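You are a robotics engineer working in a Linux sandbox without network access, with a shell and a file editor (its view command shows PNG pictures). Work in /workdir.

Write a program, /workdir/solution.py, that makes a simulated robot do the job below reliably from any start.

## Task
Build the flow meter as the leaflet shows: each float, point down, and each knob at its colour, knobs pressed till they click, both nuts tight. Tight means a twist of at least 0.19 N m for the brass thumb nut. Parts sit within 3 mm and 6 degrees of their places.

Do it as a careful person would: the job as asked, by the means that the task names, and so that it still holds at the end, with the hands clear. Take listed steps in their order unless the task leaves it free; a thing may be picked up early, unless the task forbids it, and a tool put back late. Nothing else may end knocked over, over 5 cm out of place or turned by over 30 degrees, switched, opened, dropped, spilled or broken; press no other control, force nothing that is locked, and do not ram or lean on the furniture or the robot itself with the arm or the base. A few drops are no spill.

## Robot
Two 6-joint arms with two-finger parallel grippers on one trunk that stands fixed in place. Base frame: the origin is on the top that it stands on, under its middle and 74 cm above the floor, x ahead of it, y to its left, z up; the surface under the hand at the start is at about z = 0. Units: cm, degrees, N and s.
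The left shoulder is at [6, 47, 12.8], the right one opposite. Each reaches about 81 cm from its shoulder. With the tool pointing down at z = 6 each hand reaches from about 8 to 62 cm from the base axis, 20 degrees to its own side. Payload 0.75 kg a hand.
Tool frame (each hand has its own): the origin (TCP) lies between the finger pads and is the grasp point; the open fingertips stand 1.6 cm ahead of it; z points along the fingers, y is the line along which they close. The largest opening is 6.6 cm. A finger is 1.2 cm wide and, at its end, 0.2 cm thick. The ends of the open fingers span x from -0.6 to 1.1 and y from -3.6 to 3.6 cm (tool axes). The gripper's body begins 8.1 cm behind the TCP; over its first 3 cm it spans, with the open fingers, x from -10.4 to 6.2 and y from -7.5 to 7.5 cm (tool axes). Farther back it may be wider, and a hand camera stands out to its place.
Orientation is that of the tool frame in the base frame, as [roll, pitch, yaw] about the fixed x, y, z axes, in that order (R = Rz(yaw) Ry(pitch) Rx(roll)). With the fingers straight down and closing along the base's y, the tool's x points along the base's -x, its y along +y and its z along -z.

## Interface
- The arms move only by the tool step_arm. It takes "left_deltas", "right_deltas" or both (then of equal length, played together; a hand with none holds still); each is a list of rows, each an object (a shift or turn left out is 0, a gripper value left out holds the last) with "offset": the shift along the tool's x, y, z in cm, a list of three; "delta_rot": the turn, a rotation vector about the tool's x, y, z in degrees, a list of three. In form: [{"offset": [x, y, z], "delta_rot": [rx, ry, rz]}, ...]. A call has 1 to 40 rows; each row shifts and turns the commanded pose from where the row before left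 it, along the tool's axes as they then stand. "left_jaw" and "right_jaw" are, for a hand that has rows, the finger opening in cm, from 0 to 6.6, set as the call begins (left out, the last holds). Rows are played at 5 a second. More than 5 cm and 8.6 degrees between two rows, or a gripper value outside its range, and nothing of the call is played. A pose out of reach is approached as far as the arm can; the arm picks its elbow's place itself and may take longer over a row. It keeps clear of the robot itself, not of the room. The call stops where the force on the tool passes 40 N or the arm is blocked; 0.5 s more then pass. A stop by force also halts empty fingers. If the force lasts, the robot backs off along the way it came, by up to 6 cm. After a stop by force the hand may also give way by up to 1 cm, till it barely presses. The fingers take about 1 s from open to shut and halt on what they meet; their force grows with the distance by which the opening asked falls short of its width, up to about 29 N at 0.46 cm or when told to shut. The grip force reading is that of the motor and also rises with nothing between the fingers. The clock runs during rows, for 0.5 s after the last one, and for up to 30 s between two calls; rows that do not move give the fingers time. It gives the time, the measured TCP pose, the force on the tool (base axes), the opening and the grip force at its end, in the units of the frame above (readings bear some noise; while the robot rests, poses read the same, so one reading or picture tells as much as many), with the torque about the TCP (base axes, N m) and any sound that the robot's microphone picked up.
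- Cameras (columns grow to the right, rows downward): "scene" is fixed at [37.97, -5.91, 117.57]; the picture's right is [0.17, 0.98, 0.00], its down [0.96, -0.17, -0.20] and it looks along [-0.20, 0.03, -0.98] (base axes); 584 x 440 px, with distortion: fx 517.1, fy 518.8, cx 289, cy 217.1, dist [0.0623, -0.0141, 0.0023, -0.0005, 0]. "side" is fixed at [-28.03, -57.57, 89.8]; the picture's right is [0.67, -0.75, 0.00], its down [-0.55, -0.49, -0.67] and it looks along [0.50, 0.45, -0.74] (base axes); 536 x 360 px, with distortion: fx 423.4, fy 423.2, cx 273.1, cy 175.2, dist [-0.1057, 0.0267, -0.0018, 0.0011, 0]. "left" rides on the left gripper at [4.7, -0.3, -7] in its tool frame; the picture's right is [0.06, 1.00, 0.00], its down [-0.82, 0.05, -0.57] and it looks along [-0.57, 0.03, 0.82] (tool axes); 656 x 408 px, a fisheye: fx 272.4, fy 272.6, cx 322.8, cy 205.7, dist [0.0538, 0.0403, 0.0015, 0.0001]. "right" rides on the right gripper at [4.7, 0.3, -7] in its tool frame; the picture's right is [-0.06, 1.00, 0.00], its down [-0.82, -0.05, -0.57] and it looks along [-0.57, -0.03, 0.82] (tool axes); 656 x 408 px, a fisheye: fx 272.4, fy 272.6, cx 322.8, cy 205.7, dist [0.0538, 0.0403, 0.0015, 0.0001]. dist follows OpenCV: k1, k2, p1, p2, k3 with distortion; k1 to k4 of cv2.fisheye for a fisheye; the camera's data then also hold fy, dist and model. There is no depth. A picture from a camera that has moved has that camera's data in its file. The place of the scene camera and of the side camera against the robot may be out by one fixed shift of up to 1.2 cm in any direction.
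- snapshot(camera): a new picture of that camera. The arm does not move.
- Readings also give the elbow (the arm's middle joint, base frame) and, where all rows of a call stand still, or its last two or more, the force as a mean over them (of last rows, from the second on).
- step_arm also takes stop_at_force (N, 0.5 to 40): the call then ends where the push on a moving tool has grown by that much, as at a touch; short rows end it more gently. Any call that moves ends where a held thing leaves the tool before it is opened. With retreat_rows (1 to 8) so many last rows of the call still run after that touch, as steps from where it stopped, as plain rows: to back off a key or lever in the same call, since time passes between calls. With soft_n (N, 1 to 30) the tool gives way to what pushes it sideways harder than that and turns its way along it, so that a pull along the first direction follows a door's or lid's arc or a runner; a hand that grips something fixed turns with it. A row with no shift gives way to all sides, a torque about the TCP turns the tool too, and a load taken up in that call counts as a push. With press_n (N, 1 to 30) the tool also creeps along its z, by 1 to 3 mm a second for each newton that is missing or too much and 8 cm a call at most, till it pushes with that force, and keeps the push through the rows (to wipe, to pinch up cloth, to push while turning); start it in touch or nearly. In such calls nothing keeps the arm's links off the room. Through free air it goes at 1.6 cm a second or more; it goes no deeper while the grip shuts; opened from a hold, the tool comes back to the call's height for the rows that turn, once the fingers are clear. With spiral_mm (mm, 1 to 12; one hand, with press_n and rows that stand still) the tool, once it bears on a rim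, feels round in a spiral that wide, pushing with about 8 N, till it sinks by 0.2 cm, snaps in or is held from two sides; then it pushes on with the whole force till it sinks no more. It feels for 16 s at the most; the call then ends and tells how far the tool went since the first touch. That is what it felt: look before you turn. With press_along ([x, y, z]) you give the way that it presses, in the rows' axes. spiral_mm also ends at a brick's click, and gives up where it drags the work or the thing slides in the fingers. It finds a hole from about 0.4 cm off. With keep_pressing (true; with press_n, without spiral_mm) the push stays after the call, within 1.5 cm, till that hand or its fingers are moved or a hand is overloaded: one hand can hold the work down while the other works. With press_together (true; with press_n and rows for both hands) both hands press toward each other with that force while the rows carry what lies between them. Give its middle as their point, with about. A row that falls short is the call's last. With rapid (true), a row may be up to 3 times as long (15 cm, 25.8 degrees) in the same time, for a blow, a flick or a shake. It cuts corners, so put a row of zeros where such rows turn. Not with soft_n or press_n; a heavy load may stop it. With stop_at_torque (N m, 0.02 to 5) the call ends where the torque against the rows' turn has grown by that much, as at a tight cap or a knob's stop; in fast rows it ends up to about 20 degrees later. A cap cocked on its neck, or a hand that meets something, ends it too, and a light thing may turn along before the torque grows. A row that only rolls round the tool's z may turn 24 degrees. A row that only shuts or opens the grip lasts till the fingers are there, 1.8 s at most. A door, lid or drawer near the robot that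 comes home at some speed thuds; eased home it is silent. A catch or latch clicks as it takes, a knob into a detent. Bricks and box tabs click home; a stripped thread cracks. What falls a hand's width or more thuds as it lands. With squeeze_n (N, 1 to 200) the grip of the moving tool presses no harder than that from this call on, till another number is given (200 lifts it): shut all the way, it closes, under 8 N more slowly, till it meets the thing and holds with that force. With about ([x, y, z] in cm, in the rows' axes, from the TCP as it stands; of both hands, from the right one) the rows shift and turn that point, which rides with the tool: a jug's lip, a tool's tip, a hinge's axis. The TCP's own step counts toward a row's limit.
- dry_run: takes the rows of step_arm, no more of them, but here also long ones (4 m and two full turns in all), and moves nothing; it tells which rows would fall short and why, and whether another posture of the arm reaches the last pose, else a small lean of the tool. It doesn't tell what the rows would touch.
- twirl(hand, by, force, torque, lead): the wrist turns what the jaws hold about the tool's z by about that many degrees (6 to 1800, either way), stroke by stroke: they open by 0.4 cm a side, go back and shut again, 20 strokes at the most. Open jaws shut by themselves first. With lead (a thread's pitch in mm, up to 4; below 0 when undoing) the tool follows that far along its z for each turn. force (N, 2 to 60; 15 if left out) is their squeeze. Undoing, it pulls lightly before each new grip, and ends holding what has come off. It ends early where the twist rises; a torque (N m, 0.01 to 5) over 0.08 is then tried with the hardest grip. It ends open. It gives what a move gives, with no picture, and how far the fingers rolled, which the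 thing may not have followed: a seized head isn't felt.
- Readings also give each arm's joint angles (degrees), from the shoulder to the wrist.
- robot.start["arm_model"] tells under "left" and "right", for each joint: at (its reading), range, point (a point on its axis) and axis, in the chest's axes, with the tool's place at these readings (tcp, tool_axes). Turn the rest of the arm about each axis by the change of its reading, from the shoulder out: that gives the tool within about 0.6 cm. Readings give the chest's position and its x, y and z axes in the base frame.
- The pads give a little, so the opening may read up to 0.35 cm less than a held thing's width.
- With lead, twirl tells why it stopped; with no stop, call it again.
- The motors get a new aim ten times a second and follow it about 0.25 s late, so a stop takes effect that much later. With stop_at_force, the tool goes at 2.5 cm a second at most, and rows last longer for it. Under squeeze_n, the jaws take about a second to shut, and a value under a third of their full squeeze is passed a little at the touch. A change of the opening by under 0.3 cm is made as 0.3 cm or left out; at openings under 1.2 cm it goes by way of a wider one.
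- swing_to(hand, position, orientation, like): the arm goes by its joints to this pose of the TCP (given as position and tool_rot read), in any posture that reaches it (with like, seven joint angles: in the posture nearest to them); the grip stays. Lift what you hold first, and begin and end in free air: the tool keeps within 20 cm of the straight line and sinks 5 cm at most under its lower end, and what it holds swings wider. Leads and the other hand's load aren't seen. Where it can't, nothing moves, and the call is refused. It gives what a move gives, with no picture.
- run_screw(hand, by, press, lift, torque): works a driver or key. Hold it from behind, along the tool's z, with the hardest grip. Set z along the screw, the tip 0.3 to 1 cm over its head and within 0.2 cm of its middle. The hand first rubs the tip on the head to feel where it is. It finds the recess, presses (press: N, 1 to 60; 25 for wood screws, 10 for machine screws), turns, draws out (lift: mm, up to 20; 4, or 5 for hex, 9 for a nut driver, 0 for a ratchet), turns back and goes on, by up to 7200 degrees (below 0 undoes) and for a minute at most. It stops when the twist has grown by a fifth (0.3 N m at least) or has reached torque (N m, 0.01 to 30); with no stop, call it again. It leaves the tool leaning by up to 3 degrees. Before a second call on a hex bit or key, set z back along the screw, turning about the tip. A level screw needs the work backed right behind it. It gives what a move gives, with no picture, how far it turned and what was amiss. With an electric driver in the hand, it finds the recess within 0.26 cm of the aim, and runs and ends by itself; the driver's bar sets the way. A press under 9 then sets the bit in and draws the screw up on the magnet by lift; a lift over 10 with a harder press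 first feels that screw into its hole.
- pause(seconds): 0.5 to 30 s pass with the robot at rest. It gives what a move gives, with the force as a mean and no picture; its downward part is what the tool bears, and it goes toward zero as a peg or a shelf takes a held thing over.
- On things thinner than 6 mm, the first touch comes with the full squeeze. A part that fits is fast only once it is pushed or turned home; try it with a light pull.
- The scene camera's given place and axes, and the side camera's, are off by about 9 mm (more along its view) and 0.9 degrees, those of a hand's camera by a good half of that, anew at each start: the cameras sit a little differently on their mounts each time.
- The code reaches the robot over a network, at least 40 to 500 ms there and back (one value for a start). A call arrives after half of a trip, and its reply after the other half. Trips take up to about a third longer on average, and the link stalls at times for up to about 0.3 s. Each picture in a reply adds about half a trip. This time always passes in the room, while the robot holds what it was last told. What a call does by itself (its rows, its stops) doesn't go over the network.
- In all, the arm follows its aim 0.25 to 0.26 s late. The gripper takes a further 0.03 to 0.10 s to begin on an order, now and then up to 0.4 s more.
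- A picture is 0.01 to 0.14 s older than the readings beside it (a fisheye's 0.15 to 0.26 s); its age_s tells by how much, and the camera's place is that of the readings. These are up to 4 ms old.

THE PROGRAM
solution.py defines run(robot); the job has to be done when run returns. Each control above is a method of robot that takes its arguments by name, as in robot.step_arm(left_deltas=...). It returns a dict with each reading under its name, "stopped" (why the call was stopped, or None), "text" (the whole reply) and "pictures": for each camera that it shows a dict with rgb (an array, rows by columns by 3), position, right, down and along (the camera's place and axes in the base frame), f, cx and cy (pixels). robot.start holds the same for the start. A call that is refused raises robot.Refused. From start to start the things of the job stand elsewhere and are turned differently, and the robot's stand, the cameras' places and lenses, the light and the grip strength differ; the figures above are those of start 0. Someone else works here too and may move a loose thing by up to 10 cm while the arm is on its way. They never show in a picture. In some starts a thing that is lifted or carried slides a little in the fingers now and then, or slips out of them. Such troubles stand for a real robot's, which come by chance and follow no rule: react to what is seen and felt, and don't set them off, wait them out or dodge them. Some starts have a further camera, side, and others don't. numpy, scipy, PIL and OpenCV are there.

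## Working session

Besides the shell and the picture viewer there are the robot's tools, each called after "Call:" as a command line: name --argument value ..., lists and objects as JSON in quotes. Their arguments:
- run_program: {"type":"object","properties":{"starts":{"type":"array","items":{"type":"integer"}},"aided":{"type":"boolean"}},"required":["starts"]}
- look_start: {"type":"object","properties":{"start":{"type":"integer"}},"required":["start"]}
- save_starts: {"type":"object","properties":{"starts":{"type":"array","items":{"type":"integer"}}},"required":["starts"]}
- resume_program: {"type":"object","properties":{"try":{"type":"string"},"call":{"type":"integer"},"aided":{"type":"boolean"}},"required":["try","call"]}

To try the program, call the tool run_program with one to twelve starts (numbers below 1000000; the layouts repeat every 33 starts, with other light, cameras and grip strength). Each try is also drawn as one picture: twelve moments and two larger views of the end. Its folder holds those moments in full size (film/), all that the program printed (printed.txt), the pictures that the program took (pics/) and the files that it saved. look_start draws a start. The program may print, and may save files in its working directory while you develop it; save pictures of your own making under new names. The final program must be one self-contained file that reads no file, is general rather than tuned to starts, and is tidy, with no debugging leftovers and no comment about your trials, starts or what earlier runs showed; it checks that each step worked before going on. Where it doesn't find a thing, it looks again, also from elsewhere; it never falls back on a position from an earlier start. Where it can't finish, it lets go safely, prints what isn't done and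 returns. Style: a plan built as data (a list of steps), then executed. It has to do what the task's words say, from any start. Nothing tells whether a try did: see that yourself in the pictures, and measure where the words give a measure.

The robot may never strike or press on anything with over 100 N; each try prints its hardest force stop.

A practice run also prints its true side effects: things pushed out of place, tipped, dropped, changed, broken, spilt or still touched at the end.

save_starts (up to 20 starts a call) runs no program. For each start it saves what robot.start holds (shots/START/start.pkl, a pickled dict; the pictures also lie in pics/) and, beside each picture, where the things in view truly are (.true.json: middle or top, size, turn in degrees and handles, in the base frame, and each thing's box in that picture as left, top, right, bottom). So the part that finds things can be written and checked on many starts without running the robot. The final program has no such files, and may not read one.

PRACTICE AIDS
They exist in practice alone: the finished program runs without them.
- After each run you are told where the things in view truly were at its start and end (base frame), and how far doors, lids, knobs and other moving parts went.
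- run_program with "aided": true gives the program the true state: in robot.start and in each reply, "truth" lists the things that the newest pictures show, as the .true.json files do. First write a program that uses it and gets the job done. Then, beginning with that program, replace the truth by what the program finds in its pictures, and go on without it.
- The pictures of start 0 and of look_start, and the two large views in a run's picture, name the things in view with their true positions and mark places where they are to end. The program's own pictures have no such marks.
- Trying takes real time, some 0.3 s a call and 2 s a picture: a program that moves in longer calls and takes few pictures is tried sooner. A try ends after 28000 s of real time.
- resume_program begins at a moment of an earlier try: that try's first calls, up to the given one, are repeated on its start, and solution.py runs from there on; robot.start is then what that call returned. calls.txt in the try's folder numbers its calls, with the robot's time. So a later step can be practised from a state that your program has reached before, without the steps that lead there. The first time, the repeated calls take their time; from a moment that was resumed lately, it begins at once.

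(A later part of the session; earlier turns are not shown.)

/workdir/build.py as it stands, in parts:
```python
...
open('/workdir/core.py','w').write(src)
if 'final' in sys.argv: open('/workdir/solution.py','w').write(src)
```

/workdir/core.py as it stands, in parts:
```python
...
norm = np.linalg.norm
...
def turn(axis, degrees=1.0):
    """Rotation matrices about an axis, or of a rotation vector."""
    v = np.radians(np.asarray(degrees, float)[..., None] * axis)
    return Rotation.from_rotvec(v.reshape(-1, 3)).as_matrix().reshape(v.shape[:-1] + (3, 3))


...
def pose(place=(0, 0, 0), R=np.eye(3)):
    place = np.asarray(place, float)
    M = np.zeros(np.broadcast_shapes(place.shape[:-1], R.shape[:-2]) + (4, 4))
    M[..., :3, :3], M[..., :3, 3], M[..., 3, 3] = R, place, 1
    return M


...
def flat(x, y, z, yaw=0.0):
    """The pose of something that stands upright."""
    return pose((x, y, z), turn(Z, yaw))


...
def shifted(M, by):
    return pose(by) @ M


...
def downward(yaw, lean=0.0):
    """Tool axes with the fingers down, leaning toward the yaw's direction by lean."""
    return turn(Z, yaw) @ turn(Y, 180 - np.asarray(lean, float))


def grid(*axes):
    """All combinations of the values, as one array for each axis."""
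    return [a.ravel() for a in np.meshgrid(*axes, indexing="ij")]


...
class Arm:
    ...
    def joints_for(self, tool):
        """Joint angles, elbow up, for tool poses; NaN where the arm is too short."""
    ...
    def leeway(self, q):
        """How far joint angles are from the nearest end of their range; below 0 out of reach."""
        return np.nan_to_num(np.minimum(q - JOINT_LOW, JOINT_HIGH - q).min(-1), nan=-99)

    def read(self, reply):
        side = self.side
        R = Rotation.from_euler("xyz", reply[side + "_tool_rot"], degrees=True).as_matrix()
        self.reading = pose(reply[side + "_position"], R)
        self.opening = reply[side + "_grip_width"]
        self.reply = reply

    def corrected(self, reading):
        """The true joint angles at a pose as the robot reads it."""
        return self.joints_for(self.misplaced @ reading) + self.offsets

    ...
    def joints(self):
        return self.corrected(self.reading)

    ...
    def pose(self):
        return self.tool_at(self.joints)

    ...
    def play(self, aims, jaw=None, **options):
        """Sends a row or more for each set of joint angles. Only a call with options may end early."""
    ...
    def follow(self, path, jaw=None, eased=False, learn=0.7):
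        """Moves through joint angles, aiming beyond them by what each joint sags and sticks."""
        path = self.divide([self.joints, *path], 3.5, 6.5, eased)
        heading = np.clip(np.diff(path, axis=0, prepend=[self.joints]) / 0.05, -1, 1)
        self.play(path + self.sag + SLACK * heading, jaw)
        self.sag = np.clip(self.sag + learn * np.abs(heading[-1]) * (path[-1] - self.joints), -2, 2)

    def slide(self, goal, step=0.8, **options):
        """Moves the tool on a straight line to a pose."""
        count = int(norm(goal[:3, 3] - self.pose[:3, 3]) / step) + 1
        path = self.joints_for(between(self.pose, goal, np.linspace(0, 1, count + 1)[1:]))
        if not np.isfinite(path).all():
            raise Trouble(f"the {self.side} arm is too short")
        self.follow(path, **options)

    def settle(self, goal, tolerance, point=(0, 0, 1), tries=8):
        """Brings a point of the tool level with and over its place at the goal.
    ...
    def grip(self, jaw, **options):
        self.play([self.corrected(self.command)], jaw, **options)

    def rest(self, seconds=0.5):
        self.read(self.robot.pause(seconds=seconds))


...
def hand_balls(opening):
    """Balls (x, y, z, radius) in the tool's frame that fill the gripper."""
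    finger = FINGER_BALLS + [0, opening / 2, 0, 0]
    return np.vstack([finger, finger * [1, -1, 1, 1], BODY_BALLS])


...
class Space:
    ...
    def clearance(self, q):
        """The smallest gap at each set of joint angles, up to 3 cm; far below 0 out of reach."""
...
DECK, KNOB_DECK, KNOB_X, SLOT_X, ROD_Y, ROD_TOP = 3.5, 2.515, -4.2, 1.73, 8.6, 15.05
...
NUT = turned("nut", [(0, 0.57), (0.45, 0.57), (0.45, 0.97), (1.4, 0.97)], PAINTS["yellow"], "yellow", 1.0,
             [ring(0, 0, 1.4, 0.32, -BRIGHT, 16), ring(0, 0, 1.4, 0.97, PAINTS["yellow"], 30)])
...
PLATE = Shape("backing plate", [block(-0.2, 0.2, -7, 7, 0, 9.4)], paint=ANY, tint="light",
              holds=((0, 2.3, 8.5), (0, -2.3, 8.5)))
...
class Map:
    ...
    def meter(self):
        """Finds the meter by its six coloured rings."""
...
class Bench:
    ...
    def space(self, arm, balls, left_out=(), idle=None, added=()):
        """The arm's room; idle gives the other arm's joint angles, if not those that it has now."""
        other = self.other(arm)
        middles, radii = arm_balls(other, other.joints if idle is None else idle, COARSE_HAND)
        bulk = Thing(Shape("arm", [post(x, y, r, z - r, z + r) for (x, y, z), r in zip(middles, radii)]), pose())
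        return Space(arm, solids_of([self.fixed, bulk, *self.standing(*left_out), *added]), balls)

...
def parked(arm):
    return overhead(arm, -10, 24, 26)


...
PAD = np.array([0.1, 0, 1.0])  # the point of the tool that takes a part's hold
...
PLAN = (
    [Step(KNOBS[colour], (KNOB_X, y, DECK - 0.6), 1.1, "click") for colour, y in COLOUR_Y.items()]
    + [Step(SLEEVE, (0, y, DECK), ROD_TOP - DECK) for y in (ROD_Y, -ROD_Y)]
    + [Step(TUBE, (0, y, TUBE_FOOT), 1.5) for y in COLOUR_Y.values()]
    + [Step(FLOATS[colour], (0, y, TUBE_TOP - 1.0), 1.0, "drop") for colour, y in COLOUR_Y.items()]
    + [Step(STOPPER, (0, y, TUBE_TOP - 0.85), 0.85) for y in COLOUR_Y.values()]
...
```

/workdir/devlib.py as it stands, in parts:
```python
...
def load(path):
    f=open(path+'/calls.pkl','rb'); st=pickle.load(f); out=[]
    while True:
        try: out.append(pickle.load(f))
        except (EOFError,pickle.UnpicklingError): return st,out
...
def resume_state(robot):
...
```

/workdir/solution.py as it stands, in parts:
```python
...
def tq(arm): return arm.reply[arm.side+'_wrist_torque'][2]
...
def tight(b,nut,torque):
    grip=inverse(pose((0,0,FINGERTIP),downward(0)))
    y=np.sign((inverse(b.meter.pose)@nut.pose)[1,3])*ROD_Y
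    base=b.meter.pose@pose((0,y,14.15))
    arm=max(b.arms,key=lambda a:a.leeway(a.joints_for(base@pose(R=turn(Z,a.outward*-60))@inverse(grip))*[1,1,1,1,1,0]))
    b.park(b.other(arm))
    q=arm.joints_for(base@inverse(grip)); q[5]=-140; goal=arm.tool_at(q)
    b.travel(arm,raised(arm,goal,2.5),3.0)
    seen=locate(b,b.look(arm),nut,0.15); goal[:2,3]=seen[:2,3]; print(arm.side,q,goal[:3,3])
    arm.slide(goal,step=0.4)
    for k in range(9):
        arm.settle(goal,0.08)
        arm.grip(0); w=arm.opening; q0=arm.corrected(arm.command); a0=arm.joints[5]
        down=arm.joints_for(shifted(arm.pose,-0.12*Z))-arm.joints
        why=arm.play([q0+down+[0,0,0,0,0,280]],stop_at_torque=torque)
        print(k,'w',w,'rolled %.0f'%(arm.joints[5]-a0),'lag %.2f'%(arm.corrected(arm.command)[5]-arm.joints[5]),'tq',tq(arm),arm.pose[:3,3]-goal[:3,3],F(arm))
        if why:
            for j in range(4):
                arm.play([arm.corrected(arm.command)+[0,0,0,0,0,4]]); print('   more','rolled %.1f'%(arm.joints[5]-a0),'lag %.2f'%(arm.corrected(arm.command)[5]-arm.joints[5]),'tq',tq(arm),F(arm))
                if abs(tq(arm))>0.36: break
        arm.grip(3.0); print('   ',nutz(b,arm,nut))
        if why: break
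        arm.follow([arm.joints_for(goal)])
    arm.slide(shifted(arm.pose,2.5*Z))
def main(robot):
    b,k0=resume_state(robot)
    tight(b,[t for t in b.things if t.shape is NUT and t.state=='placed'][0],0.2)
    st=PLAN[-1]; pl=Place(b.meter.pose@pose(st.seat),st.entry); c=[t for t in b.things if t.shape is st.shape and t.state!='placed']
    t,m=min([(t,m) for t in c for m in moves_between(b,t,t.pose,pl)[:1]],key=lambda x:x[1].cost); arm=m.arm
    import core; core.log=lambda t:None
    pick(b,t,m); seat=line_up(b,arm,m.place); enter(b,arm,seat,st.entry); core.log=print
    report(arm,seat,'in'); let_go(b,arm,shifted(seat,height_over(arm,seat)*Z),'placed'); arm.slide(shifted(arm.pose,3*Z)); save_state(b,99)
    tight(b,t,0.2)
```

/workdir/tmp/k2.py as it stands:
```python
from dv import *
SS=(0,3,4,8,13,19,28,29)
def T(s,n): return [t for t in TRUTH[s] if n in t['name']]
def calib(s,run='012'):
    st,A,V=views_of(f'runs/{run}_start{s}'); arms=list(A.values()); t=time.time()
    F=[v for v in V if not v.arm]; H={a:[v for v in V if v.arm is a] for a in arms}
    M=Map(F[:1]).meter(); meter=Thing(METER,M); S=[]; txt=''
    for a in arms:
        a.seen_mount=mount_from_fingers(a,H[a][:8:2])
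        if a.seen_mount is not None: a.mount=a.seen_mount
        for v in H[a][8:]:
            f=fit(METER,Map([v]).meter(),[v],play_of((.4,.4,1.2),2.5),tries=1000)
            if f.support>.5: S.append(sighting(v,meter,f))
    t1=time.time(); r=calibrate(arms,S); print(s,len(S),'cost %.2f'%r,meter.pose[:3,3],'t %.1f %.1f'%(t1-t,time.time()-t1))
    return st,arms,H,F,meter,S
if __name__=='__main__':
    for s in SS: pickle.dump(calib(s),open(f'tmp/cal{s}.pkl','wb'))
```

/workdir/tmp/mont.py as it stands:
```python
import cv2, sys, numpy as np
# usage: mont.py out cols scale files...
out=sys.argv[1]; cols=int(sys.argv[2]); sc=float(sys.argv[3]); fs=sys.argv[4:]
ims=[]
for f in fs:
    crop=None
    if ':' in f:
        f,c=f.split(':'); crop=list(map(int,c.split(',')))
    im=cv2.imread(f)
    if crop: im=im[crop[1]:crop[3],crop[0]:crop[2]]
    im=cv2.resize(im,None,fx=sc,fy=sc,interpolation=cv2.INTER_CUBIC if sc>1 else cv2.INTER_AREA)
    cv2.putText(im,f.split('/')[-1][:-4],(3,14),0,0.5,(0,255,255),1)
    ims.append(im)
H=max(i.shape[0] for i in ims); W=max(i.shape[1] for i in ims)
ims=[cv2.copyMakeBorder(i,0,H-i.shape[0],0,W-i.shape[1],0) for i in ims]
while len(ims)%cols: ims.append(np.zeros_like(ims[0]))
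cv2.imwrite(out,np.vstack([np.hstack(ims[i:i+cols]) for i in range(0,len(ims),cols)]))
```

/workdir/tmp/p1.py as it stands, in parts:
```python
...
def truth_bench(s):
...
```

```bash
cd /workdir && head -20 runs/019_start0/printed.txt | cut -c1-200; ls runs/019_start0/pics | tail -24; python3 tmp/mont.py tmp/m.png 3 1.0 $(ls runs/019_start0/pics/*right.png | tail -3 | sed 's/$/:200,40,460,220/') $(ls runs/019_start0/pics/*left.png | tail -3 | sed 's/$/:200,40,460,220/')
```

```text
resumed (np.float64(0.030000000000001137), '/workdir/runs/017_start0/state_1033.7.pkl')
  nut 0.65/55 [-0.14 -0.06 -0.08 -0.02  0.02 -0.  ]
left [ -55.11   21.78   73.2     0.07   84.88 -140.  ] [32.68  8.39 15.79]
0 w 1.85 rolled 280 lag 0.21 tq 0.08 [ 0.12  0.09 -0.21] t 1063.2 F [1.4, -2.9, 4.8] w 1.84 
    nut 0.68 [-0.03  8.55 14.1 ] [14.8]
1 w 1.84 rolled 279 lag 0.20 tq 0.11 [ 0.14  0.1  -0.31] t 1091.0 F [-1.5, 0.3, 1.2] w 1.84 
    nut 0.68 [-0.05  8.56 13.98] [14.7]
2 w 1.89 rolled 280 lag -0.21 tq 0.05 [ 0.11  0.09 -0.26] t 1117.6 F [0.3, -0.6, -0.7] w 1.89 
    nut 0.65 [-0.02  8.57 13.94] [14.6]
3 w 1.87 rolled 279 lag -0.30 tq 0.07 [ 0.1  0.1 -0.2] t 1142.7 F [-2.5, 1.2, -0.3] w 1.87 
    nut 0.67 [-0.05  8.56 13.81] [14.5]
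4 w 1.84 rolled 280 lag -0.48 tq 0.07 [ 0.17  0.07 -0.17] t 1169.3 F [2.3, -2.0, 3.3] w 1.84 
    nut 0.66 [-0.01  8.54 13.76] [14.4]
5 w 1.88 rolled 280 lag -1.02 tq 0.1 [ 0.12  0.09 -0.09] t 1194.5 F [0.8, -1.8, 4.5] w 1.88 
    nut 0.65 [ 0.01  8.54 13.71] [14.4]
6 w 1.88 rolled 280 lag -1.37 tq 0.12 [ 0.09  0.12 -0.16] t 1221.1 F [-0.2, -0.3, 2.4] w 1.88 
    nut 0.67 [-0.02  8.55 13.62] [14.3]
7 w 1.84 rolled 228 lag 0.00 tq -0.16 [ 0.16  0.24 -0.19] t 1245.8 F [0.9, 0.1, 0.6] w 1.85 ['stopped in row 29 (left hand): the torque grew by the amount asked; the commanded pose is now the measured
   more rolled 230.0 lag 1.61 tq 0.29 t 1246.7 F [-0.6, 1.3, -2.4] w 1.85 
   more rolled 233.9 lag 1.73 tq 0.29 t 1247.6 F [2.9, -4.5, 6.4] w 1.86 
864_right.json
864_right.png
867_right.json
867_right.png
877_right.json
877_right.png
885_right.json
885_right.png
896_right.json
896_right.png
907_right.json
907_right.png
915_right.json
915_right.png
925_right.json
925_right.png
935_right.json
935_right.png
945_right.json
945_right.png
956_right.json
956_right.png
967_right.json
967_right.png
```

View /workdir/tmp/m.png

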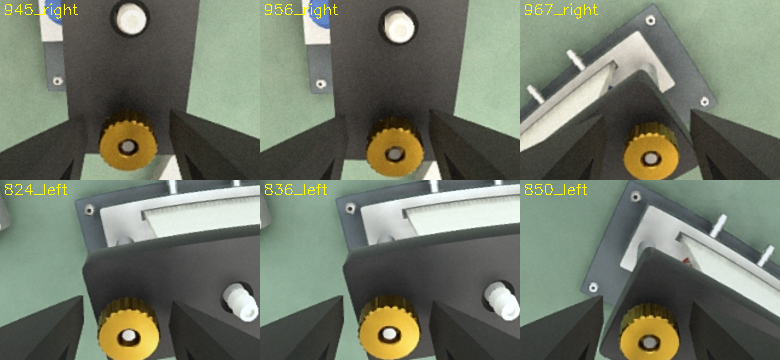

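```bash
cd /workdir && python3 - <<'E'
import sys; sys.path.insert(0,'/workdir')
from devlib import *
st,calls=load('runs/019_start0')
for i,(n,kw,r) in enumerate(calls):
    if isinstance(r,str) or 'truth' not in r: continue
    if 60<i<90 or i>180:
        h='left' if i<100 else 'right'
        t=[(x['centre'],x['yaw']) for x in r['truth'] if 'nut' in x['name'] and (x['centre'][1]>0)==(h=='left')]
        print(i,n,len(kw.get(h+'_deltas',[])),r.get('time_s'),r.get(h+'_joint angles',[0])[-1],r.get(h+'_wrist_torque'),r.get(h+'_grip_width'),r.get(h+'_gripper_force'),t)
print([x for x in r['truth'] if 'nut' in x['name']])
E
```

```text
61 step_arm 35 1194.5 -141.9 [-0.1, 0.07, 0.1] 1.88 28.4 [([32.0, 8.6, 14.4], -69.0)]
62 step_arm 1 1195.6 -142.4 [-0.07, -0.01, 0.01] 2.98 0.0 [([32.0, 8.6, 14.4], -69.0)]
63 pause 0 1196.7 -142.4 [0.0, 0.03, 0.0] 2.98 0.1 [([32.0, 8.6, 14.4], -69.0)]
64 snapshot 0 None 0 None None None [([32.0, 8.6, 14.4], -69.0)]
65 step_arm 40 1205.7 111.7 [0.07, -0.01, -0.09] 2.98 0.0 [([32.0, 8.6, 14.4], -69.0)]
66 step_arm 4 1207.1 137.0 [0.0, -0.03, -0.06] 2.98 0.1 [([32.0, 8.6, 14.4], -69.0)]
67 step_arm 3 1208.4 138.0 [0.05, 0.06, 0.07] 2.98 0.0 [([32.0, 8.6, 14.4], -69.0)]
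68 step_arm 3 1209.6 137.7 [0.02, 0.05, 0.07] 2.98 0.1 [([32.0, 8.6, 14.4], -69.0)]
69 step_arm 3 1210.9 137.7 [-0.02, 0.04, 0.05] 2.98 0.2 [([32.0, 8.6, 14.4], -69.0)]
70 step_arm 3 1212.2 137.7 [-0.06, 0.03, 0.02] 2.98 0.0 [([32.0, 8.6, 14.4], -69.0)]
71 step_arm 1 1213.4 137.7 [-0.04, -0.01, 0.04] 1.88 29.2 [([32.0, 8.6, 14.4], -69.0)]
72 step_arm 35 1221.1 -142.1 [-0.01, 0.01, 0.12] 1.88 28.5 [([32.0, 8.6, 14.3], 11.0)]
73 step_arm 1 1222.1 -142.2 [-0.08, -0.02, 0.02] 2.98 0.1 [([32.0, 8.6, 14.3], 11.0)]
74 pause 0 1223.3 -142.2 [-0.05, -0.06, 0.03] 2.98 0.2 [([32.0, 8.6, 14.3], 11.0)]
75 snapshot 0 None 0 None None None [([32.0, 8.6, 14.3], 11.0)]
76 step_arm 40 1232.3 111.5 [-0.02, -0.08, -0.07] 2.98 0.0 [([32.0, 8.6, 14.3], 11.0)]
77 step_arm 4 1233.7 137.2 [-0.07, 0.0, -0.05] 2.98 0.1 [([32.0, 8.6, 14.3], 11.0)]
78 step_arm 3 1235.0 137.7 [0.01, 0.05, 0.08] 2.98 0.1 [([32.0, 8.6, 14.3], 11.0)]
79 step_arm 3 1236.3 137.7 [0.03, 0.1, 0.04] 2.98 0.0 [([32.0, 8.6, 14.3], 11.0)]
80 step_arm 3 1237.5 137.7 [-0.02, -0.06, 0.03] 2.98 0.0 [([32.0, 8.6, 14.3], 11.0)]
81 step_arm 1 1238.6 137.7 [-0.03, -0.04, 0.04] 1.84 29.1 [([32.0, 8.6, 14.3], 11.0)]
82 step_arm 35 1245.8 -89.8 [-0.11, 0.01, -0.16] 1.85 29.6 [([32.0, 8.6, 14.2], 148.0)]
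83 step_arm 1 1246.7 -92.2 [0.04, 0.03, 0.29] 1.85 29.5 [([32.0, 8.6, 14.2], 148.0)]
84 step_arm 1 1247.6 -96.1 [0.03, -0.01, 0.29] 1.86 28.9 [([32.0, 8.6, 14.2], 148.0)]
85 step_arm 1 1248.6 -100.4 [0.16, -0.01, 0.21] 1.83 29.0 [([32.0, 8.6, 14.2], 148.0)]
86 step_arm 1 1249.5 -104.3 [0.03, 0.04, 0.24] 1.8 28.7 [([32.0, 8.6, 14.2], 148.0)]
87 step_arm 1 1250.5 -104.9 [-0.02, -0.08, 0.07] 3.0 0.0 [([32.0, 8.6, 14.2], 147.0)]
88 pause 0 1251.7 -104.9 [-0.03, -0.06, 0.11] 3.0 0.0 [([32.0, 8.6, 14.2], 147.0)]
89 snapshot 0 None 0 None None None [([32.0, 8.6, 14.2], 147.0)]
181 snapshot 0 None 0 None None None [([32.0, -8.6, 14.3], -142.0)]
182 step_arm 40 1477.1 -111.3 [-0.04, 0.02, -0.07] 2.99 0.0 [([32.0, -8.6, 14.3], -142.0)]
183 step_arm 4 1478.6 -136.8 [0.03, -0.08, -0.08] 2.99 0.2 [([32.0, -8.6, 14.3], -142.0)]
184 step_arm 3 1479.8 -136.9 [0.05, -0.05, 0.13] 2.99 0.0 [([32.0, -8.6, 14.3], -142.0)]
185 step_arm 3 1481.1 -136.9 [-0.07, 0.01, -0.02] 2.99 0.1 [([32.0, -8.6, 14.3], -142.0)]
186 step_arm 3 1482.3 -137.0 [-0.02, -0.06, 0.06] 2.99 0.1 [([32.0, -8.6, 14.3], -142.0)]
187 step_arm 3 1483.6 -137.1 [-0.03, 0.03, 0.08] 2.99 0.0 [([32.0, -8.6, 14.3], -142.0)]
188 step_arm 1 1484.7 -137.1 [-0.06, 0.13, 0.07] 1.88 29.5 [([32.0, -8.6, 14.3], -142.0)]
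189 step_arm 36 1494.1 142.0 [-0.05, 0.17, 0.47] 1.76 29.4 [([32.0, -8.6, 14.2], -6.0)]
190 step_arm 1 1495.1 143.0 [0.1, -0.01, 0.06] 2.96 0.0 [([32.0, -8.6, 14.2], -7.0)]
191 pause 0 1496.3 143.0 [0.08, 0.0, 0.11] 2.96 0.1 [([32.0, -8.6, 14.2], -7.0)]
192 snapshot 0 None 0 None None None [([32.0, -8.6, 14.2], -7.0)]
193 step_arm 40 1505.5 -111.2 [0.03, -0.06, -0.06] 2.96 0.0 [([32.0, -8.6, 14.2], -7.0)]
194 step_arm 4 1506.9 -136.8 [0.03, -0.07, -0.07] 2.96 0.0 [([32.0, -8.6, 14.2], -7.0)]
195 step_arm 3 1508.2 -137.1 [-0.08, -0.02, 0.04] 2.96 0.0 [([32.0, -8.6, 14.2], -7.0)]
196 step_arm 3 1509.5 -137.0 [-0.09, -0.01, 0.03] 2.96 0.0 [([32.0, -8.6, 14.2], -7.0)]
197 step_arm 1 1510.5 -137.0 [-0.01, -0.02, 0.02] 1.84 29.1 [([32.0, -8.6, 14.2], -7.0)]
198 step_arm 36 1513.4 -94.0 [-0.25, 0.05, -0.36] 1.74 28.6 [([32.0, -8.6, 14.2], -12.0)]
199 step_arm 1 1514.3 -91.9 [0.18, -0.13, 0.47] 1.74 29.2 [([32.0, -8.6, 14.2], -14.0)]
200 step_arm 1 1515.3 -91.1 [-0.1, 0.04, 0.09] 3.04 0.1 [([32.0, -8.6, 14.2], -14.0)]
201 pause 0 1516.5 -91.1 [-0.12, 0.02, 0.09] 3.04 0.0 [([32.0, -8.6, 14.2], -14.0)]
202 snapshot 0 None 0 None None None [([32.0, -8.6, 14.2], -14.0)]
203 step_arm 4 1518.2 -93.7 [0.06, -0.05, -0.06] 3.04 0.2 [([32.0, -8.6, 14.2], -14.0)]
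[{'name': 'brass thumb nut', 'centre': [32.0, -8.6, 14.2], 'size': [2.0, 2.0, 1.4], 'yaw': -14.0, 'tilt': 0, 'foot_top_z': [13.5, 14.9]}, {'name': 'brass thumb nut', 'centre': [32.0, 8.6, 14.2], 'size': [2.0, 2.0, 1.4], 'yaw': 148.0, 'tilt': 0, 'foot_top_z': [13.5, 14.9]}]
```

```bash
cd /workdir && python3 - <<'E'
s=open('solution.py').read()
a=s.index("    for k in range(9):"); b=s.index("def main")
s=s[:a]+'''    def yaw(): return [t['yaw'] for t in b.robot.last.get('truth',[]) if 'nut' in t['name'] and abs(t['centre'][1]-nut.pose[1,3])<2][0]
    def roll(by): arm.play([arm.corrected(arm.command)+[0,0,0,0,0,by]])
    y0=yaw(); print(y0)
    for k in range(7):
        arm.settle(goal,0.08)
        arm.grip(0); roll(280); arm.grip(3.0); print(k,yaw(),end='; ')
        arm.follow([arm.joints_for(goal)])
    arm.settle(goal,0.08); arm.grip(0); roll(150); print()
    for rep in range(3):
        a0=arm.joints[5]; p0=arm.pose[:3,3]
        for j in range(30 if rep==0 else 12):
            roll(4); t1=tq(arm); arm.rest(); print('%.0f y%.0f %.2f %.2f w%.2f d%.2f'%(arm.joints[5]-a0,yaw(),t1,tq(arm),arm.opening,norm(arm.pose[:3,3]-p0)),'H' if arm.heard else '',end=' | ')
        arm.grip(3.0); print('\\nopen',yaw()); arm.follow([arm.joints_for(goal)+[0,0,0,0,0,100*rep]]); arm.settle(goal@flat(0,0,0,100*rep),0.08); arm.grip(0)
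    arm.grip(3.0)
    arm.slide(shifted(arm.pose,2.5*Z))
def main(robot):
    b,k0=resume_state(robot)
    tight(b,min([t for t in b.things if t.shape is NUT],key=lambda t:t.pose[1,3]),0.2)
'''
open('solution.py','w').write(s)
E
grep -n "^814 " runs/019_start0/calls.txt; ls runs/019_start0
```

```text
814:814 1292.6 s step_arm
calls.pkl
calls.txt
film
film.png
pics
printed.txt
solution.py
state_1292.6.pkl
```

Call:
resume_program --try "019_start0" --call 814 --aided true

```text
start 0: the program ran to its end; ended at 1619 s after 188 calls; force stops 0; side effects: none; picture: runs/020_start0/film.png
truly, at the start (base frame, cm): flow tube middle [42.6, 31.1, 5.1], turned -87.0 degrees; red float middle [37.0, 25.4, 2.6], turned -87.0 degrees; outlet stopper middle [44.4, -9.7, 2.3], turned -124.0 degrees; flow tube middle [42.8, 25.6, 5.1], turned -87.0 degrees; yellow float middle [29.6, 16.3, 1.1], turned 28.0 degrees; outlet stopper middle [38.6, 0.1, 2.3], turned 101.0 degrees; flow tube middle [43.1, 20.1, 5.1], turned -87.0 degrees; blue float middle [28.8, 37.0, 1.1], turned -122.0 degrees; outlet stopper middle [23.2, -2.4, 2.3], turned 104.0 degrees; spacer sleeve middle [41.0, -19.9, 4.9], turned -109.0 degrees; spacer sleeve middle [35.4, -36.6, 4.9], turned -109.0 degrees; backing plate middle [41.8, -29.5, 5.3], turned -109.0 degrees; head bar middle [9.6, -15.2, 0.8], turned 134.0 degrees; red valve knob middle [10.0, 13.8, 0.9], turned 45.0 degrees; yellow valve knob middle [37.6, 42.5, 0.9], turned -62.0 degrees; blue valve knob middle [20.6, 31.7, 0.9], turned 165.0 degrees
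truly, at the end (base frame, cm): flow tube middle [32.0, 0.0, 6.5], turned -120.0 degrees; red float middle [31.9, 4.6, 3.1], turned -88.0 degrees; outlet stopper middle [32.0, 4.6, 12.4], turned -109.0 degrees; flow tube middle [32.0, 4.6, 6.5], turned -120.0 degrees; outlet stopper middle [32.0, -4.6, 12.4], turned -170.0 degrees; flow tube middle [32.0, -4.6, 6.5], turned -111.0 degrees; outlet stopper middle [32.0, 0.0, 12.4], turned 149.0 degrees; spacer sleeve middle [32.0, 8.6, 7.7], turned -95.0 degrees; backing plate middle [33.8, 0.0, 7.1], turned -90.0 degrees; head bar middle [32.0, 0.0, 12.7], turned 90.0 degrees; red valve knob middle [27.8, 4.6, 3.8], turned 45.0 degrees; yellow valve knob middle [27.8, 0.0, 3.8], turned -136.0 degrees; blue valve knob middle [27.8, -4.6, 3.8], turned 138.0 degrees; brass thumb nut middle [32.0, -8.6, 14.2], turned -19.0 degrees; brass thumb nut middle [32.0, 8.6, 14.2], turned 148.0 degrees; outlet holder middle [38.0, -28.3, 1.1], turned -108.0 degrees
resumed (np.float64(0.15000000000000213), '/workdir/runs/019_start0/state_1292.6.pkl')
  nut 0.63/54 [ 0.07 -0.14 -0.06  0.   -0.01  0.  ]
right [  55.06   21.63   73.55    0.02   84.77 -140.  ] [32.82 -8.66 15.79]
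11.0
0 90.0; 1 171.0; 2 -107.0; 3 -25.0; 4 55.0; 5 137.0; 6 -142.0; 
4 y64 0.09 0.08 w1.87 d0.00  | 8 y60 0.08 0.10 w1.87 d0.01  | 12 y56 0.07 0.13 w1.87 d0.01  | 16 y52 0.12 0.06 w1.87 d0.02  | 20 y48 0.09 0.08 w1.87 d0.02  | 24 y44 0.09 0.13 w1.87 d0.03  | 28 y40 0.10 0.11 w1.87 d0.04  | 32 y36 0.08 0.10 w1.87 d0.04  | 36 y32 0.12 0.08 w1.87 d0.04  | 40 y28 0.12 0.09 w1.87 d0.05  | 44 y24 0.15 0.10 w1.87 d0.05  | 48 y20 0.17 0.13 w1.87 d0.06  | 52 y16 0.16 0.12 w1.87 d0.05  | 56 y12 0.22 0.13 w1.87 d0.06  | 60 y8 0.21 0.16 w1.87 d0.06  | 64 y4 0.26 0.14 w1.87 d0.06  | 68 y0 0.28 0.17 w1.87 d0.07  | 72 y-4 0.31 0.19 w1.87 d0.06  | 76 y-6 0.35 0.15 w1.88 d0.08  | 80 y-6 0.22 0.20 w1.89 d0.11  | 84 y-7 0.24 0.20 w1.89 d0.17  | 88 y-7 0.18 0.10 w1.87 d0.21  | 92 y-7 0.21 0.12 w1.84 d0.26  | 96 y-7 0.24 0.20 w1.84 d0.28  | 99 y-7 0.24 0.17 w1.84 d0.27  | 104 y-8 0.29 0.18 w1.84 d0.27  | 108 y-8 0.32 0.21 w1.84 d0.32  | 112 y-8 0.21 0.15 w1.81 d0.38  | 115 y-9 0.42 0.23 w1.80 d0.43  | 119 y-11 0.31 0.21 w1.78 d0.46  | 
open -11.0
4 y-11 0.21 0.19 w1.87 d0.05  | 8 y-11 0.19 0.17 w1.85 d0.11  | 12 y-11 0.27 0.19 w1.84 d0.16  | 15 y-12 0.31 0.19 w1.84 d0.13  | 20 y-12 0.32 0.26 w1.85 d0.16  | 24 y-12 0.29 0.18 w1.86 d0.22  | 28 y-13 0.20 0.19 w1.83 d0.33  | 32 y-13 0.24 0.16 w1.80 d0.36  | 36 y-13 0.25 0.20 w1.79 d0.43  | 40 y-13 0.27 0.21 w1.79 d0.51  | 43 y-13 0.33 0.20 w1.75 d0.57  | 47 y-16 0.51 0.29 w1.74 d0.59  | 
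open -16.0
4 y-16 0.23 0.16 w1.85 d0.03  | 8 y-16 0.26 0.20 w1.84 d0.02  | 12 y-16 0.38 0.29 w1.85 d0.08  | 16 y-17 0.35 0.30 w1.85 d0.13  | 20 y-17 0.31 0.22 w1.87 d0.22  | 24 y-17 0.30 0.18 w1.86 d0.27  | 27 y-18 0.30 0.25 w1.84 d0.32  | 31 y-18 0.34 0.24 w1.82 d0.39  | 35 y-18 0.32 0.26 w1.82 d0.44  | 40 y-18 0.37 0.23 w1.79 d0.48  | 44 y-19 0.51 0.13 w1.79 d0.55  | 48 y-19 0.25 0.19 w1.78 d0.48  | 
open -19.0
```

```bash
cd /workdir
sed -n '/^def main/,$p' runs/016_start0/solution.py; grep -v "^  \(rack\|meter\|load\|grip\|width\)" runs/016_start0/printed.txt | cut -c1-130 | sed -n 1,75p; python3 - <<'E'
import pickle,collections,numpy as np
B=pickle.load(open('/workdir/tmp/bases.pkl','rb')); c=collections.defaultdict(list)
for s in range(33):
    b=B[s]; xy=np.array(b[:3,3][:2] if np.shape(b)==(4,4) else b[:2],float); c[(round((xy[0]-2)/5)*5+2,round(xy[1]/5)*5)].append(s)
print(dict(c))
E
```

```text
def main(robot):
    r=resume_state(robot)
    if r: b,k0=r
    else: b=Bench(robot); explore(b); k0=0; print(b.meter.pose[:3,3],len(b.things)); save_state(b,0)
    for k,st in list(enumerate(PLAN))[k0:]:
        pl=Place(b.meter.pose@pose(st.seat),st.entry); c=[t for t in b.things if t.shape is st.shape and t.state!='placed']
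        t,m=min([(t,m) for t in c for m in moves_between(b,t,t.pose,pl)[:1]],key=lambda x:x[1].cost); arm=m.arm; print(st.shape.name,arm.side)
        pick(b,t,m); seat=line_up(b,arm,m.place); enter(b,arm,seat,st.entry)
        if st.finish!='drop':
            if height_over(arm,seat)>.6: arm.slide(over(arm,seat,0.1),learn=0); report(arm,seat,'down')
            for n in (5,12,18) if st.finish=='set' else (5,):
                arm.push(-n*Z,arm.load.pose[:3,3],.2); report(arm,seat,f'push {n}')
            arm.push(-1*Z,arm.load.pose[:3,3])
        b.look(arm)
        if st.finish=='tighten':
            for _ in range(2):
                arm.read(robot.twirl(hand=arm.side,by=1080,force=15,torque=0.25,lead=1)); report(arm,seat,'twirl'); print(F(arm)); arm.command=arm.reading
        let_go(b,arm,seat if st.finish!='drop' else shifted(seat,-7*Z),'placed')
        if arm.heard: print(F(arm))
        if st.finish=='click': click(b,arm,seat)
        arm.slide(shifted(arm.pose,max(3,min(st.entry,4.5))*Z)); b.look(arm); save_state(b,k+1)
[32.68 -0.06  0.04] 22
[state call 90 t 179]
red knob left
  red knob 0.87/38 [ 0.08  0.03 -0.03 -0.01 -0.05  0.  ]
  red knob 0.82/36 [ 0.13 -0.01  0.01 -0.01 -0.02 -0.  ]
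  settled [ 0.03 -0.02  1.26 -0.15  0.25] F [-0.3, -1.5, 1.0] 1.88 
  plunged [ 0.09  0.    0.85 -0.16  0.25] F [-1.8, -0.4, 10.4] 1.88 
  settled [ 0.07 -0.01  1.3   0.02 -0.17] F [1.3, -1.3, 1.3] 1.88 
  plunged [ 0.07  0.02  0.86  0.12 -0.26] F [-0.1, -0.2, 7.3] 1.88 
  settled [-0.02  0.03  1.31  0.12 -0.07] F [1.0, -1.2, 1.9] 1.88 
  plunged [ 0.05 -0.04  0.52 -0.18 -0.06] F [0.2, -2.1, 3.3] 1.88 
  push 5 [ 0.06 -0.04  0.12 -0.19 -0.17] F [1.8, -3.5, 6.8] 1.88 
  press 6 [0.07 0.02 1.91] F [-0.5, 0.4, 5.7] 0.0 
  press 16 [0.06 0.05 1.88] F [-2.2, 3.2, 17.4] 0.0 
  press 22 [0.09 0.11 1.85] F [-0.7, 0.9, 20.5] 0.0 
  press 27 [0.06 0.07 1.79] F [-0.8, -0.2, 29.3] 0.0 ['heard: snap']
[state call 143 t 254]
yellow knob left
  yellow knob 0.90/40 [ 0.05 -0.02 -0.02  0.01 -0.03  0.  ]
  yellow knob 0.76/34 [ 0.07 -0.01  0.02 -0.01 -0.    0.  ]
  settled [ 0.02 -0.03  1.44  0.06 -0.05] F [1.2, -2.7, -0.1] 1.88 
  plunged [ 0.08 -0.01  0.84  0.05 -0.25] F [0.4, -2.3, 2.3] 1.88 
  settled [-0.02 -0.05  1.25 -0.14  0.05] F [1.4, -3.8, 1.6] 1.88 
  plunged [ 0.07  0.    0.72  0.04 -0.26] F [0.1, -1.8, 2.6] 1.88 
  down [ 0.07 -0.    0.44  0.04 -0.16] F [-0.6, -1.2, 2.7] 1.88 
  push 5 [ 0.05  0.01  0.17  0.14 -0.27] F [-3.2, 4.0, 4.0] 1.88 
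  press 6 [-0.16  0.13  1.88] F [1.7, -4.1, 9.9] 0.0 
  press 16 [-0.18  0.12  1.87] F [1.3, -0.9, 17.4] 0.0 
  press 22 [-0.19  0.09  1.77] F [1.5, -3.8, 23.0] 0.0 ['heard: snap']
[state call 193 t 323]
blue knob left
  blue knob 0.93/41 [ 0.08 -0.01 -0.01  0.   -0.02 -0.  ]
  blue knob 0.86/40 [0.09 0.   0.02 0.01 0.01 0.  ]
  settled [ 0.08  0.05  1.39  0.16 -0.22] F [0.7, -1.8, 2.5] 1.9 
  plunged [ 0.04 -0.01  0.65 -0.04 -0.01] F [0.3, -1.5, 1.4] 1.9 
  down [ 0.05 -0.02  0.35 -0.03 -0.  ] F [0.2, -1.6, 1.9] 1.9 
  push 5 [ 0.04  0.01  0.14  0.17 -0.01] F [-0.8, 0.5, 6.8] 1.9 
  press 6 [-0.11  0.13  1.91] F [-0.5, 0.8, 11.0] 0.0 
  press 16 [-0.18  0.14  1.86] F [1.8, -7.7, 17.7] 0.0 
  press 22 [-0.19  0.14  1.86] F [-1.0, -0.7, 20.0] 0.0 
  press 27 [-0.2   0.14  1.85] F [-0.8, 0.1, 23.7] 0.0 
  press 32 [-0.2   0.15  1.84] F [-1.6, 0.8, 27.0] 0.0 
  press 36 [-0.23  0.14  1.75] F [-1.0, -0.4, 29.8] 0.0 ['heard: snap']
[state call 237 t 383]
sleeve right
  sleeve 0.70/41 [ 0.02  0.02  0.   -0.07 -0.06 -0.12]
  sleeve 0.68/39 [ 0.02  0.05  0.01  0.02  0.06 -0.12]
  settled [ 0.03 -0.01 11.82 -0.24 -0.16] F [5.5, 12.2, 3.8] 1.13 
  plunged [ 0.1  -0.   11.35  0.27 -0.48] F [4.2, 9.9, 5.8] 1.13 
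  settled [ 0.05  0.01 11.86  0.03 -0.17] F [5.4, 9.1, 3.2] 1.13 
  plunged [ 0.02  0.02 10.55 -0.05  0.34] F [4.0, 7.1, 1.0] 1.13 
  down [ 0.03  0.01  0.65 -0.06 -0.37] F [0.7, 1.2, 2.2] 1.13 
  push 5 [ 0.03 -0.01  0.41  0.13 -0.39] F [1.8, 6.3, 2.0] 1.13 
  push 12 [-0.01  0.01  0.04  0.32 -0.2 ] F [6.8, 15.3, 12.7] 1.12 
  push 18 [-0.02  0.05  0.04  0.78 -0.14] F [8.4, 14.9, 17.6] 1.13 
[state call 278 t 445]
sleeve right
  sleeve 0.67/39 [ 0.03  0.01 -0.03 -0.07 -0.02  0.33]
  sleeve 0.71/42 [ 0.05  0.02 -0.02  0.03 -0.04  0.31]
  settled [ 0.09 -0.   11.75 -0.   -0.08] F [5.7, 7.7, 2.0] 1.12 
  plunged [ 0.04  0.02 10.96  0.09  0.02] F [5.3, 8.1, 3.9] 1.12 
  down [ 0.15  0.02  0.55 -0.02 -0.59] F [-0.8, -0.5, 1.8] 1.12 
  push 5 [ 0.12  0.03  0.2  -0.02 -0.49] F [0.1, 0.2, 2.1] 1.12 
  push 12 [ 0.1   0.01 -0.01 -0.01 -0.49] F [1.7, 2.7, 14.5] 1.12 
  push 18 [ 0.2   0.02 -0.04  0.07 -0.99] F [2.3, 2.5, 21.2] 1.12 
[state call 312 t 493]
tube left
  tube 0.67/36 [ 0.02 -0.02 -0.02 -0.13  0.6   0.07]
  tube 0.69/37 [ 0.07  0.02 -0.    0.02  1.13  0.11]
  settled [-0.05 -0.02  1.69  0.14  0.12] F [-0.3, -2.0, 1.1] 1.88 
  plunged [ 0.04 -0.02  0.8   0.14  0.02] F [1.9, -2.1, 2.4] 1.88 
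  down [ 0.05 -0.04  0.13 -0.05  0.33] F [0.3, -1.6, 1.4] 1.88 
  push 5 [ 0.02 -0.02 -0.08 -0.05  0.33] F [-0.6, 0.3, 9.7] 1.88 
  push 12 [ 0.06 -0.01 -0.08 -0.05  0.33] F [1.1, -1.4, 18.0] 1.88 
  push 18 [ 0.07 -0.01 -0.09 -0.05  0.33] F [-1.1, 2.1, 21.3] 1.88 
{(32, 0): [0, 3, 4, 14, 17, 22, 28], (32, 10): [1, 2, 7, 9, 11, 12, 15, 18, 19, 21, 24, 25, 31, 32], (32, 5): [5, 26], (32, -5): [6, 30], (22, 0): [8], (27, 15): [10], (27, 5): [13], (27, 10): [16], (22, 5): [20], (32, -10): [23], (27, 0): [27], (32, 15): [29]}
```

```bash
cd /workdir/tmp && cat fake.py && cat > p3.py <<'E'
from p1 import *
import core
for s in (1,29,10,5,0):
    b=truth_bench(s)
    for st in PLAN[:14]:
        t=[t for t in b.things if t.shape is st.shape and t.state!='placed'][0]; t.pose=b.meter.pose@pose(st.seat); t.state='placed'
        if st.finish=='drop': t.pose=shifted(t.pose,-7*Z)
    t=[t for t in b.things if t.shape is PLATE][0]; arm=b.arms[1]
    for tilt in (0,2,4):
      for short in (0,.45):
        where=b.meter.pose@pose((SLOT_X,0,DECK-1.1+short),turn(Y,tilt)); best=[]
        sp=b.space(arm,hand_balls(1.3),[t],parked(b.arms[0]))
        for hz in (8.8,9.2):
            hy,lean,flip=grid(np.arange(-3.2,-1.1,.2),np.arange(0,45,2.5),[0,1])
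            tools=np.array([where@pose((0,y,hz),downward(90,l)@turn(Z,180*f))@pose(-PAD) for y,l,f in zip(hy,lean,flip)])
            q=arm.joints_for(np.array([shifted(tools,h*Z) for h in (0,.7,1.4,3.0)])); ok=arm.leeway(q).min(0)>2
            g=np.where(ok,sp.clearance(np.where(ok[:,None],q,np.nan)).min(0),-9); k=g.argmax(); best.append('z%.1f gap %.2f y%.1f l%.0f f%d q6 %.0f'%(hz,g[k],hy[k],lean[k],flip[k],q[0,k,5]))
        print(s,b.meter.pose[:2,3],'tilt',tilt,'short',short,best)
E
python3 p3.py
```

```text
from dv import *
class Fake:
    class Refused(Exception): pass
    def __init__(s,k=0):
        s.start=pickle.load(open(f'/workdir/shots/{k}/start.pkl','rb')); s.r={k:v for k,v in s.start.items() if k!='pictures'}; s.r.update(stopped=None,text=''); s.n=0
        s.P={h:pose(s.r[h+'_position'],Rotation.from_euler('xyz',s.r[h+'_tool_rot'],degrees=True).as_matrix()) for h in('left','right')}
    def step_arm(s,**k):
        s.n+=1
        for h in s.P:
            rows=k.get(h+'_deltas',[]); assert len(rows)<=40
            for r in rows:
                assert norm(r['offset'])<5 and norm(r['delta_rot'])<8.6; s.P[h]=s.P[h]@twist(np.r_[r['offset'],r['delta_rot']])
            s.r[h+'_position']=s.P[h][:3,3].tolist(); s.r[h+'_tool_rot']=Rotation.from_matrix(s.P[h][:3,:3]).as_euler('xyz',degrees=True).tolist()
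            if h+'_jaw' in k: s.r[h+'_grip_width']=k[h+'_jaw']
        return dict(s.r)
    def snapshot(s,camera): return {'pictures':{camera:s.start['pictures'][camera]}}
    def dry_run(s,**k): return {'text':'every row is in reach'}
    def pause(s,**k): return dict(s.r)
1 [32. 10.] tilt 0 short 0 ['z8.8 gap -0.21 y-1.4 l20 f0 q6 -31', 'z9.2 gap -0.12 y-1.4 l20 f0 q6 -30']
1 [32. 10.] tilt 0 short 0.45 ['z8.8 gap -0.12 y-1.4 l20 f0 q6 -30', 'z9.2 gap -0.11 y-1.6 l20 f0 q6 -31']
1 [32. 10.] tilt 2 short 0 ['z8.8 gap -0.20 y-1.4 l20 f0 q6 -31', 'z9.2 gap 0.01 y-1.2 l22 f0 q6 -32']
1 [32. 10.] tilt 2 short 0.45 ['z8.8 gap 0.01 y-1.2 l22 f0 q6 -32', 'z9.2 gap 0.06 y-1.2 l22 f0 q6 -32']
1 [32. 10.] tilt 4 short 0 ['z8.8 gap -0.18 y-1.2 l22 f0 q6 -32', 'z9.2 gap 0.18 y-1.2 l22 f0 q6 -32']
1 [32. 10.] tilt 4 short 0.45 ['z8.8 gap 0.22 y-1.2 l22 f0 q6 -32', 'z9.2 gap 0.22 y-1.2 l22 f1 q6 148']
29 [32. 15.] tilt 0 short 0 ['z8.8 gap -0.75 y-1.2 l38 f1 q6 142', 'z9.2 gap -0.56 y-1.2 l32 f0 q6 -32']
29 [32. 15.] tilt 0 short 0.45 ['z8.8 gap -0.51 y-1.2 l32 f0 q6 -32', 'z9.2 gap -0.54 y-1.2 l32 f1 q6 148']
29 [32. 15.] tilt 2 short 0 ['z8.8 gap -0.68 y-3.2 l30 f1 q6 146', 'z9.2 gap -0.45 y-3.2 l38 f0 q6 -40']
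29 [32. 15.] tilt 2 short 0.45 ['z8.8 gap -0.43 y-3.2 l40 f0 q6 -43', 'z9.2 gap -0.40 y-3.0 l30 f1 q6 147']
29 [32. 15.] tilt 4 short 0 ['z8.8 gap -0.33 y-3.2 l30 f1 q6 146', 'z9.2 gap -0.21 y-3.2 l35 f0 q6 -38']
29 [32. 15.] tilt 4 short 0.45 ['z8.8 gap -0.20 y-3.2 l38 f0 q6 -40', 'z9.2 gap -0.05 y-3.2 l40 f0 q6 -43']
10 [27. 15.] tilt 0 short 0 ['z8.8 gap -0.54 y-1.4 l25 f0 q6 -25', 'z9.2 gap -0.27 y-1.2 l28 f0 q6 -26']
10 [27. 15.] tilt 0 short 0.45 ['z8.8 gap -0.25 y-1.2 l28 f0 q6 -26', 'z9.2 gap -0.21 y-1.2 l28 f0 q6 -26']
10 [27. 15.] tilt 2 short 0 ['z8.8 gap -0.61 y-1.6 l25 f1 q6 154', 'z9.2 gap -0.21 y-1.2 l28 f0 q6 -26']
10 [27. 15.] tilt 2 short 0.45 ['z8.8 gap -0.18 y-1.2 l28 f0 q6 -26', 'z9.2 gap -0.16 y-1.2 l28 f0 q6 -26']
10 [27. 15.] tilt 4 short 0 ['z8.8 gap -0.33 y-3.2 l30 f1 q6 149', 'z9.2 gap -0.15 y-1.4 l28 f0 q6 -27']
10 [27. 15.] tilt 4 short 0.45 ['z8.8 gap -0.15 y-1.4 l28 f0 q6 -27', 'z9.2 gap -0.03 y-3.2 l25 f1 q6 153']
5 [32.  5.] tilt 0 short 0 ['z8.8 gap 0.16 y-2.0 l5 f0 q6 -30', 'z9.2 gap 0.29 y-2.0 l5 f0 q6 -30']
5 [32.  5.] tilt 0 short 0.45 ['z8.8 gap 0.31 y-2.0 l5 f0 q6 -30', 'z9.2 gap 0.37 y-2.0 l8 f0 q6 -30']
5 [32.  5.] tilt 2 short 0 ['z8.8 gap 0.22 y-1.6 l12 f0 q6 -32', 'z9.2 gap 0.33 y-1.8 l8 f0 q6 -31']
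5 [32.  5.] tilt 2 short 0.45 ['z8.8 gap 0.36 y-1.8 l8 f0 q6 -31', 'z9.2 gap 0.44 y-2.0 l8 f0 q6 -31']
5 [32.  5.] tilt 4 short 0 ['z8.8 gap 0.33 y-1.6 l12 f0 q6 -33', 'z9.2 gap 0.47 y-1.6 l10 f0 q6 -32']
5 [32.  5.] tilt 4 short 0.45 ['z8.8 gap 0.45 y-1.6 l10 f0 q6 -32', 'z9.2 gap 0.59 y-1.8 l10 f0 q6 -32']
0 [32.  0.] tilt 0 short 0 ['z8.8 gap 0.19 y-2.2 l2 f0 q6 -32', 'z9.2 gap 0.29 y-2.0 l5 f0 q6 -33']
0 [32.  0.] tilt 0 short 0.45 ['z8.8 gap 0.31 y-2.0 l5 f0 q6 -33', 'z9.2 gap 0.44 y-2.2 l2 f0 q6 -32']
0 [32.  0.] tilt 2 short 0 ['z8.8 gap 0.22 y-2.2 l2 f0 q6 -33', 'z9.2 gap 0.35 y-2.0 l5 f0 q6 -34']
0 [32.  0.] tilt 2 short 0.45 ['z8.8 gap 0.37 y-2.0 l5 f0 q6 -34', 'z9.2 gap 0.54 y-2.2 l2 f0 q6 -33']
0 [32.  0.] tilt 4 short 0 ['z8.8 gap 0.38 y-2.2 l2 f0 q6 -34', 'z9.2 gap 0.52 y-2.0 l5 f0 q6 -35']
0 [32.  0.] tilt 4 short 0.45 ['z8.8 gap 0.52 y-2.0 l5 f0 q6 -35', 'z9.2 gap 0.73 y-2.2 l2 f0 q6 -34']
```

```bash
cd /workdir && grep -rn "dry_run" -A3 runs/*/solution.py | head -20; grep -rh -i -E "would|fall short" runs/*/printed.txt | cut -c1-400 | head -8; cat tmp/p2.py | head -30
```

```text
runs/004_start0/solution.py:14:    print(robot.dry_run(left_deltas=[{'offset':[0,0,5]}]))
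runs/004_start0/solution.py:15:    print(robot.dry_run(left_deltas=[{'offset':[-80,0,5]}]))
runs/004_start0/solution.py-16-    for k in range(4):
runs/004_start0/solution.py-17-        r=robot.step_arm(left_deltas=[{'offset':[0,0,1.0]}]*2)
runs/004_start0/solution.py-18-        print(r['left_position'],r['left_tool_rot'],r['time_s'],r['left_contact_force'])
{'stopped': None, 'text': 'left hand would fall short: row 1 (row 1: joint 5 at its end (1 is at the shoulder); short by 75.8 cm and 0.0 degrees; no clear posture reaches the last pose from here)', 'left hand would fall short': 'row 1 (row 1: joint 5 at its end (1 is at the shoulder); short by 75.8 cm and 0.0 degrees; no clear posture reaches the last pose from here)', 'truth': [{'name': 'flow tub
from p1 import *
for s in (1,2,3,8,13,15,16,18,19,23,24,25,27,28):
    b=truth_bench(s)
    for st in PLAN:
        pl=Place(b.meter.pose@pose(st.seat),st.entry); c=[t for t in b.things if t.shape is st.shape and t.state!='placed']
        if not c: continue
        t=c[0]
        if t.state=='loose' and not any(np.isfinite(pick_costs(b,a,t,t.pose)).any() for a in b.arms):
            near=sorted([(float(solids_of([o]).distance(t.middle,20)),o.shape.name) for o in b.things+[b.fixed] if o is not t])[:4]
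            tools=alike(t.shape,t.pose)@inverse(grips_of(t.shape))[:,None]; best=[]
            for a in b.arms:
                q=a.joints_for(tools); ok=(a.leeway(q)>2)&(np.abs(tools[...,2,1])<.12)
                g=b.space(a,hand_balls(pick_opening(t.shape)),[],parked(b.other(a))).clearance(np.where(ok[...,None],q,np.nan)); best.append(g.max())
            print(s,t.shape.name,t.middle,tilt_of(t.pose).round(),(t.middle-b.meter.pose[:3,3])[:2],[(round(d,1),n) for d,n in near],np.array(best))
        t.pose=pl.pose if st.finish!='drop' else shifted(pl.pose,-7*Z); t.state='placed'
```

```bash
cd /workdir && python3 tmp/mont.py tmp/m.png 2 1.1 shots/13/pics/000_scene.png shots/24/pics/000_scene.png shots/3/pics/000_scene.png shots/28/pics/000_scene.png
```

```text
(no output)
```

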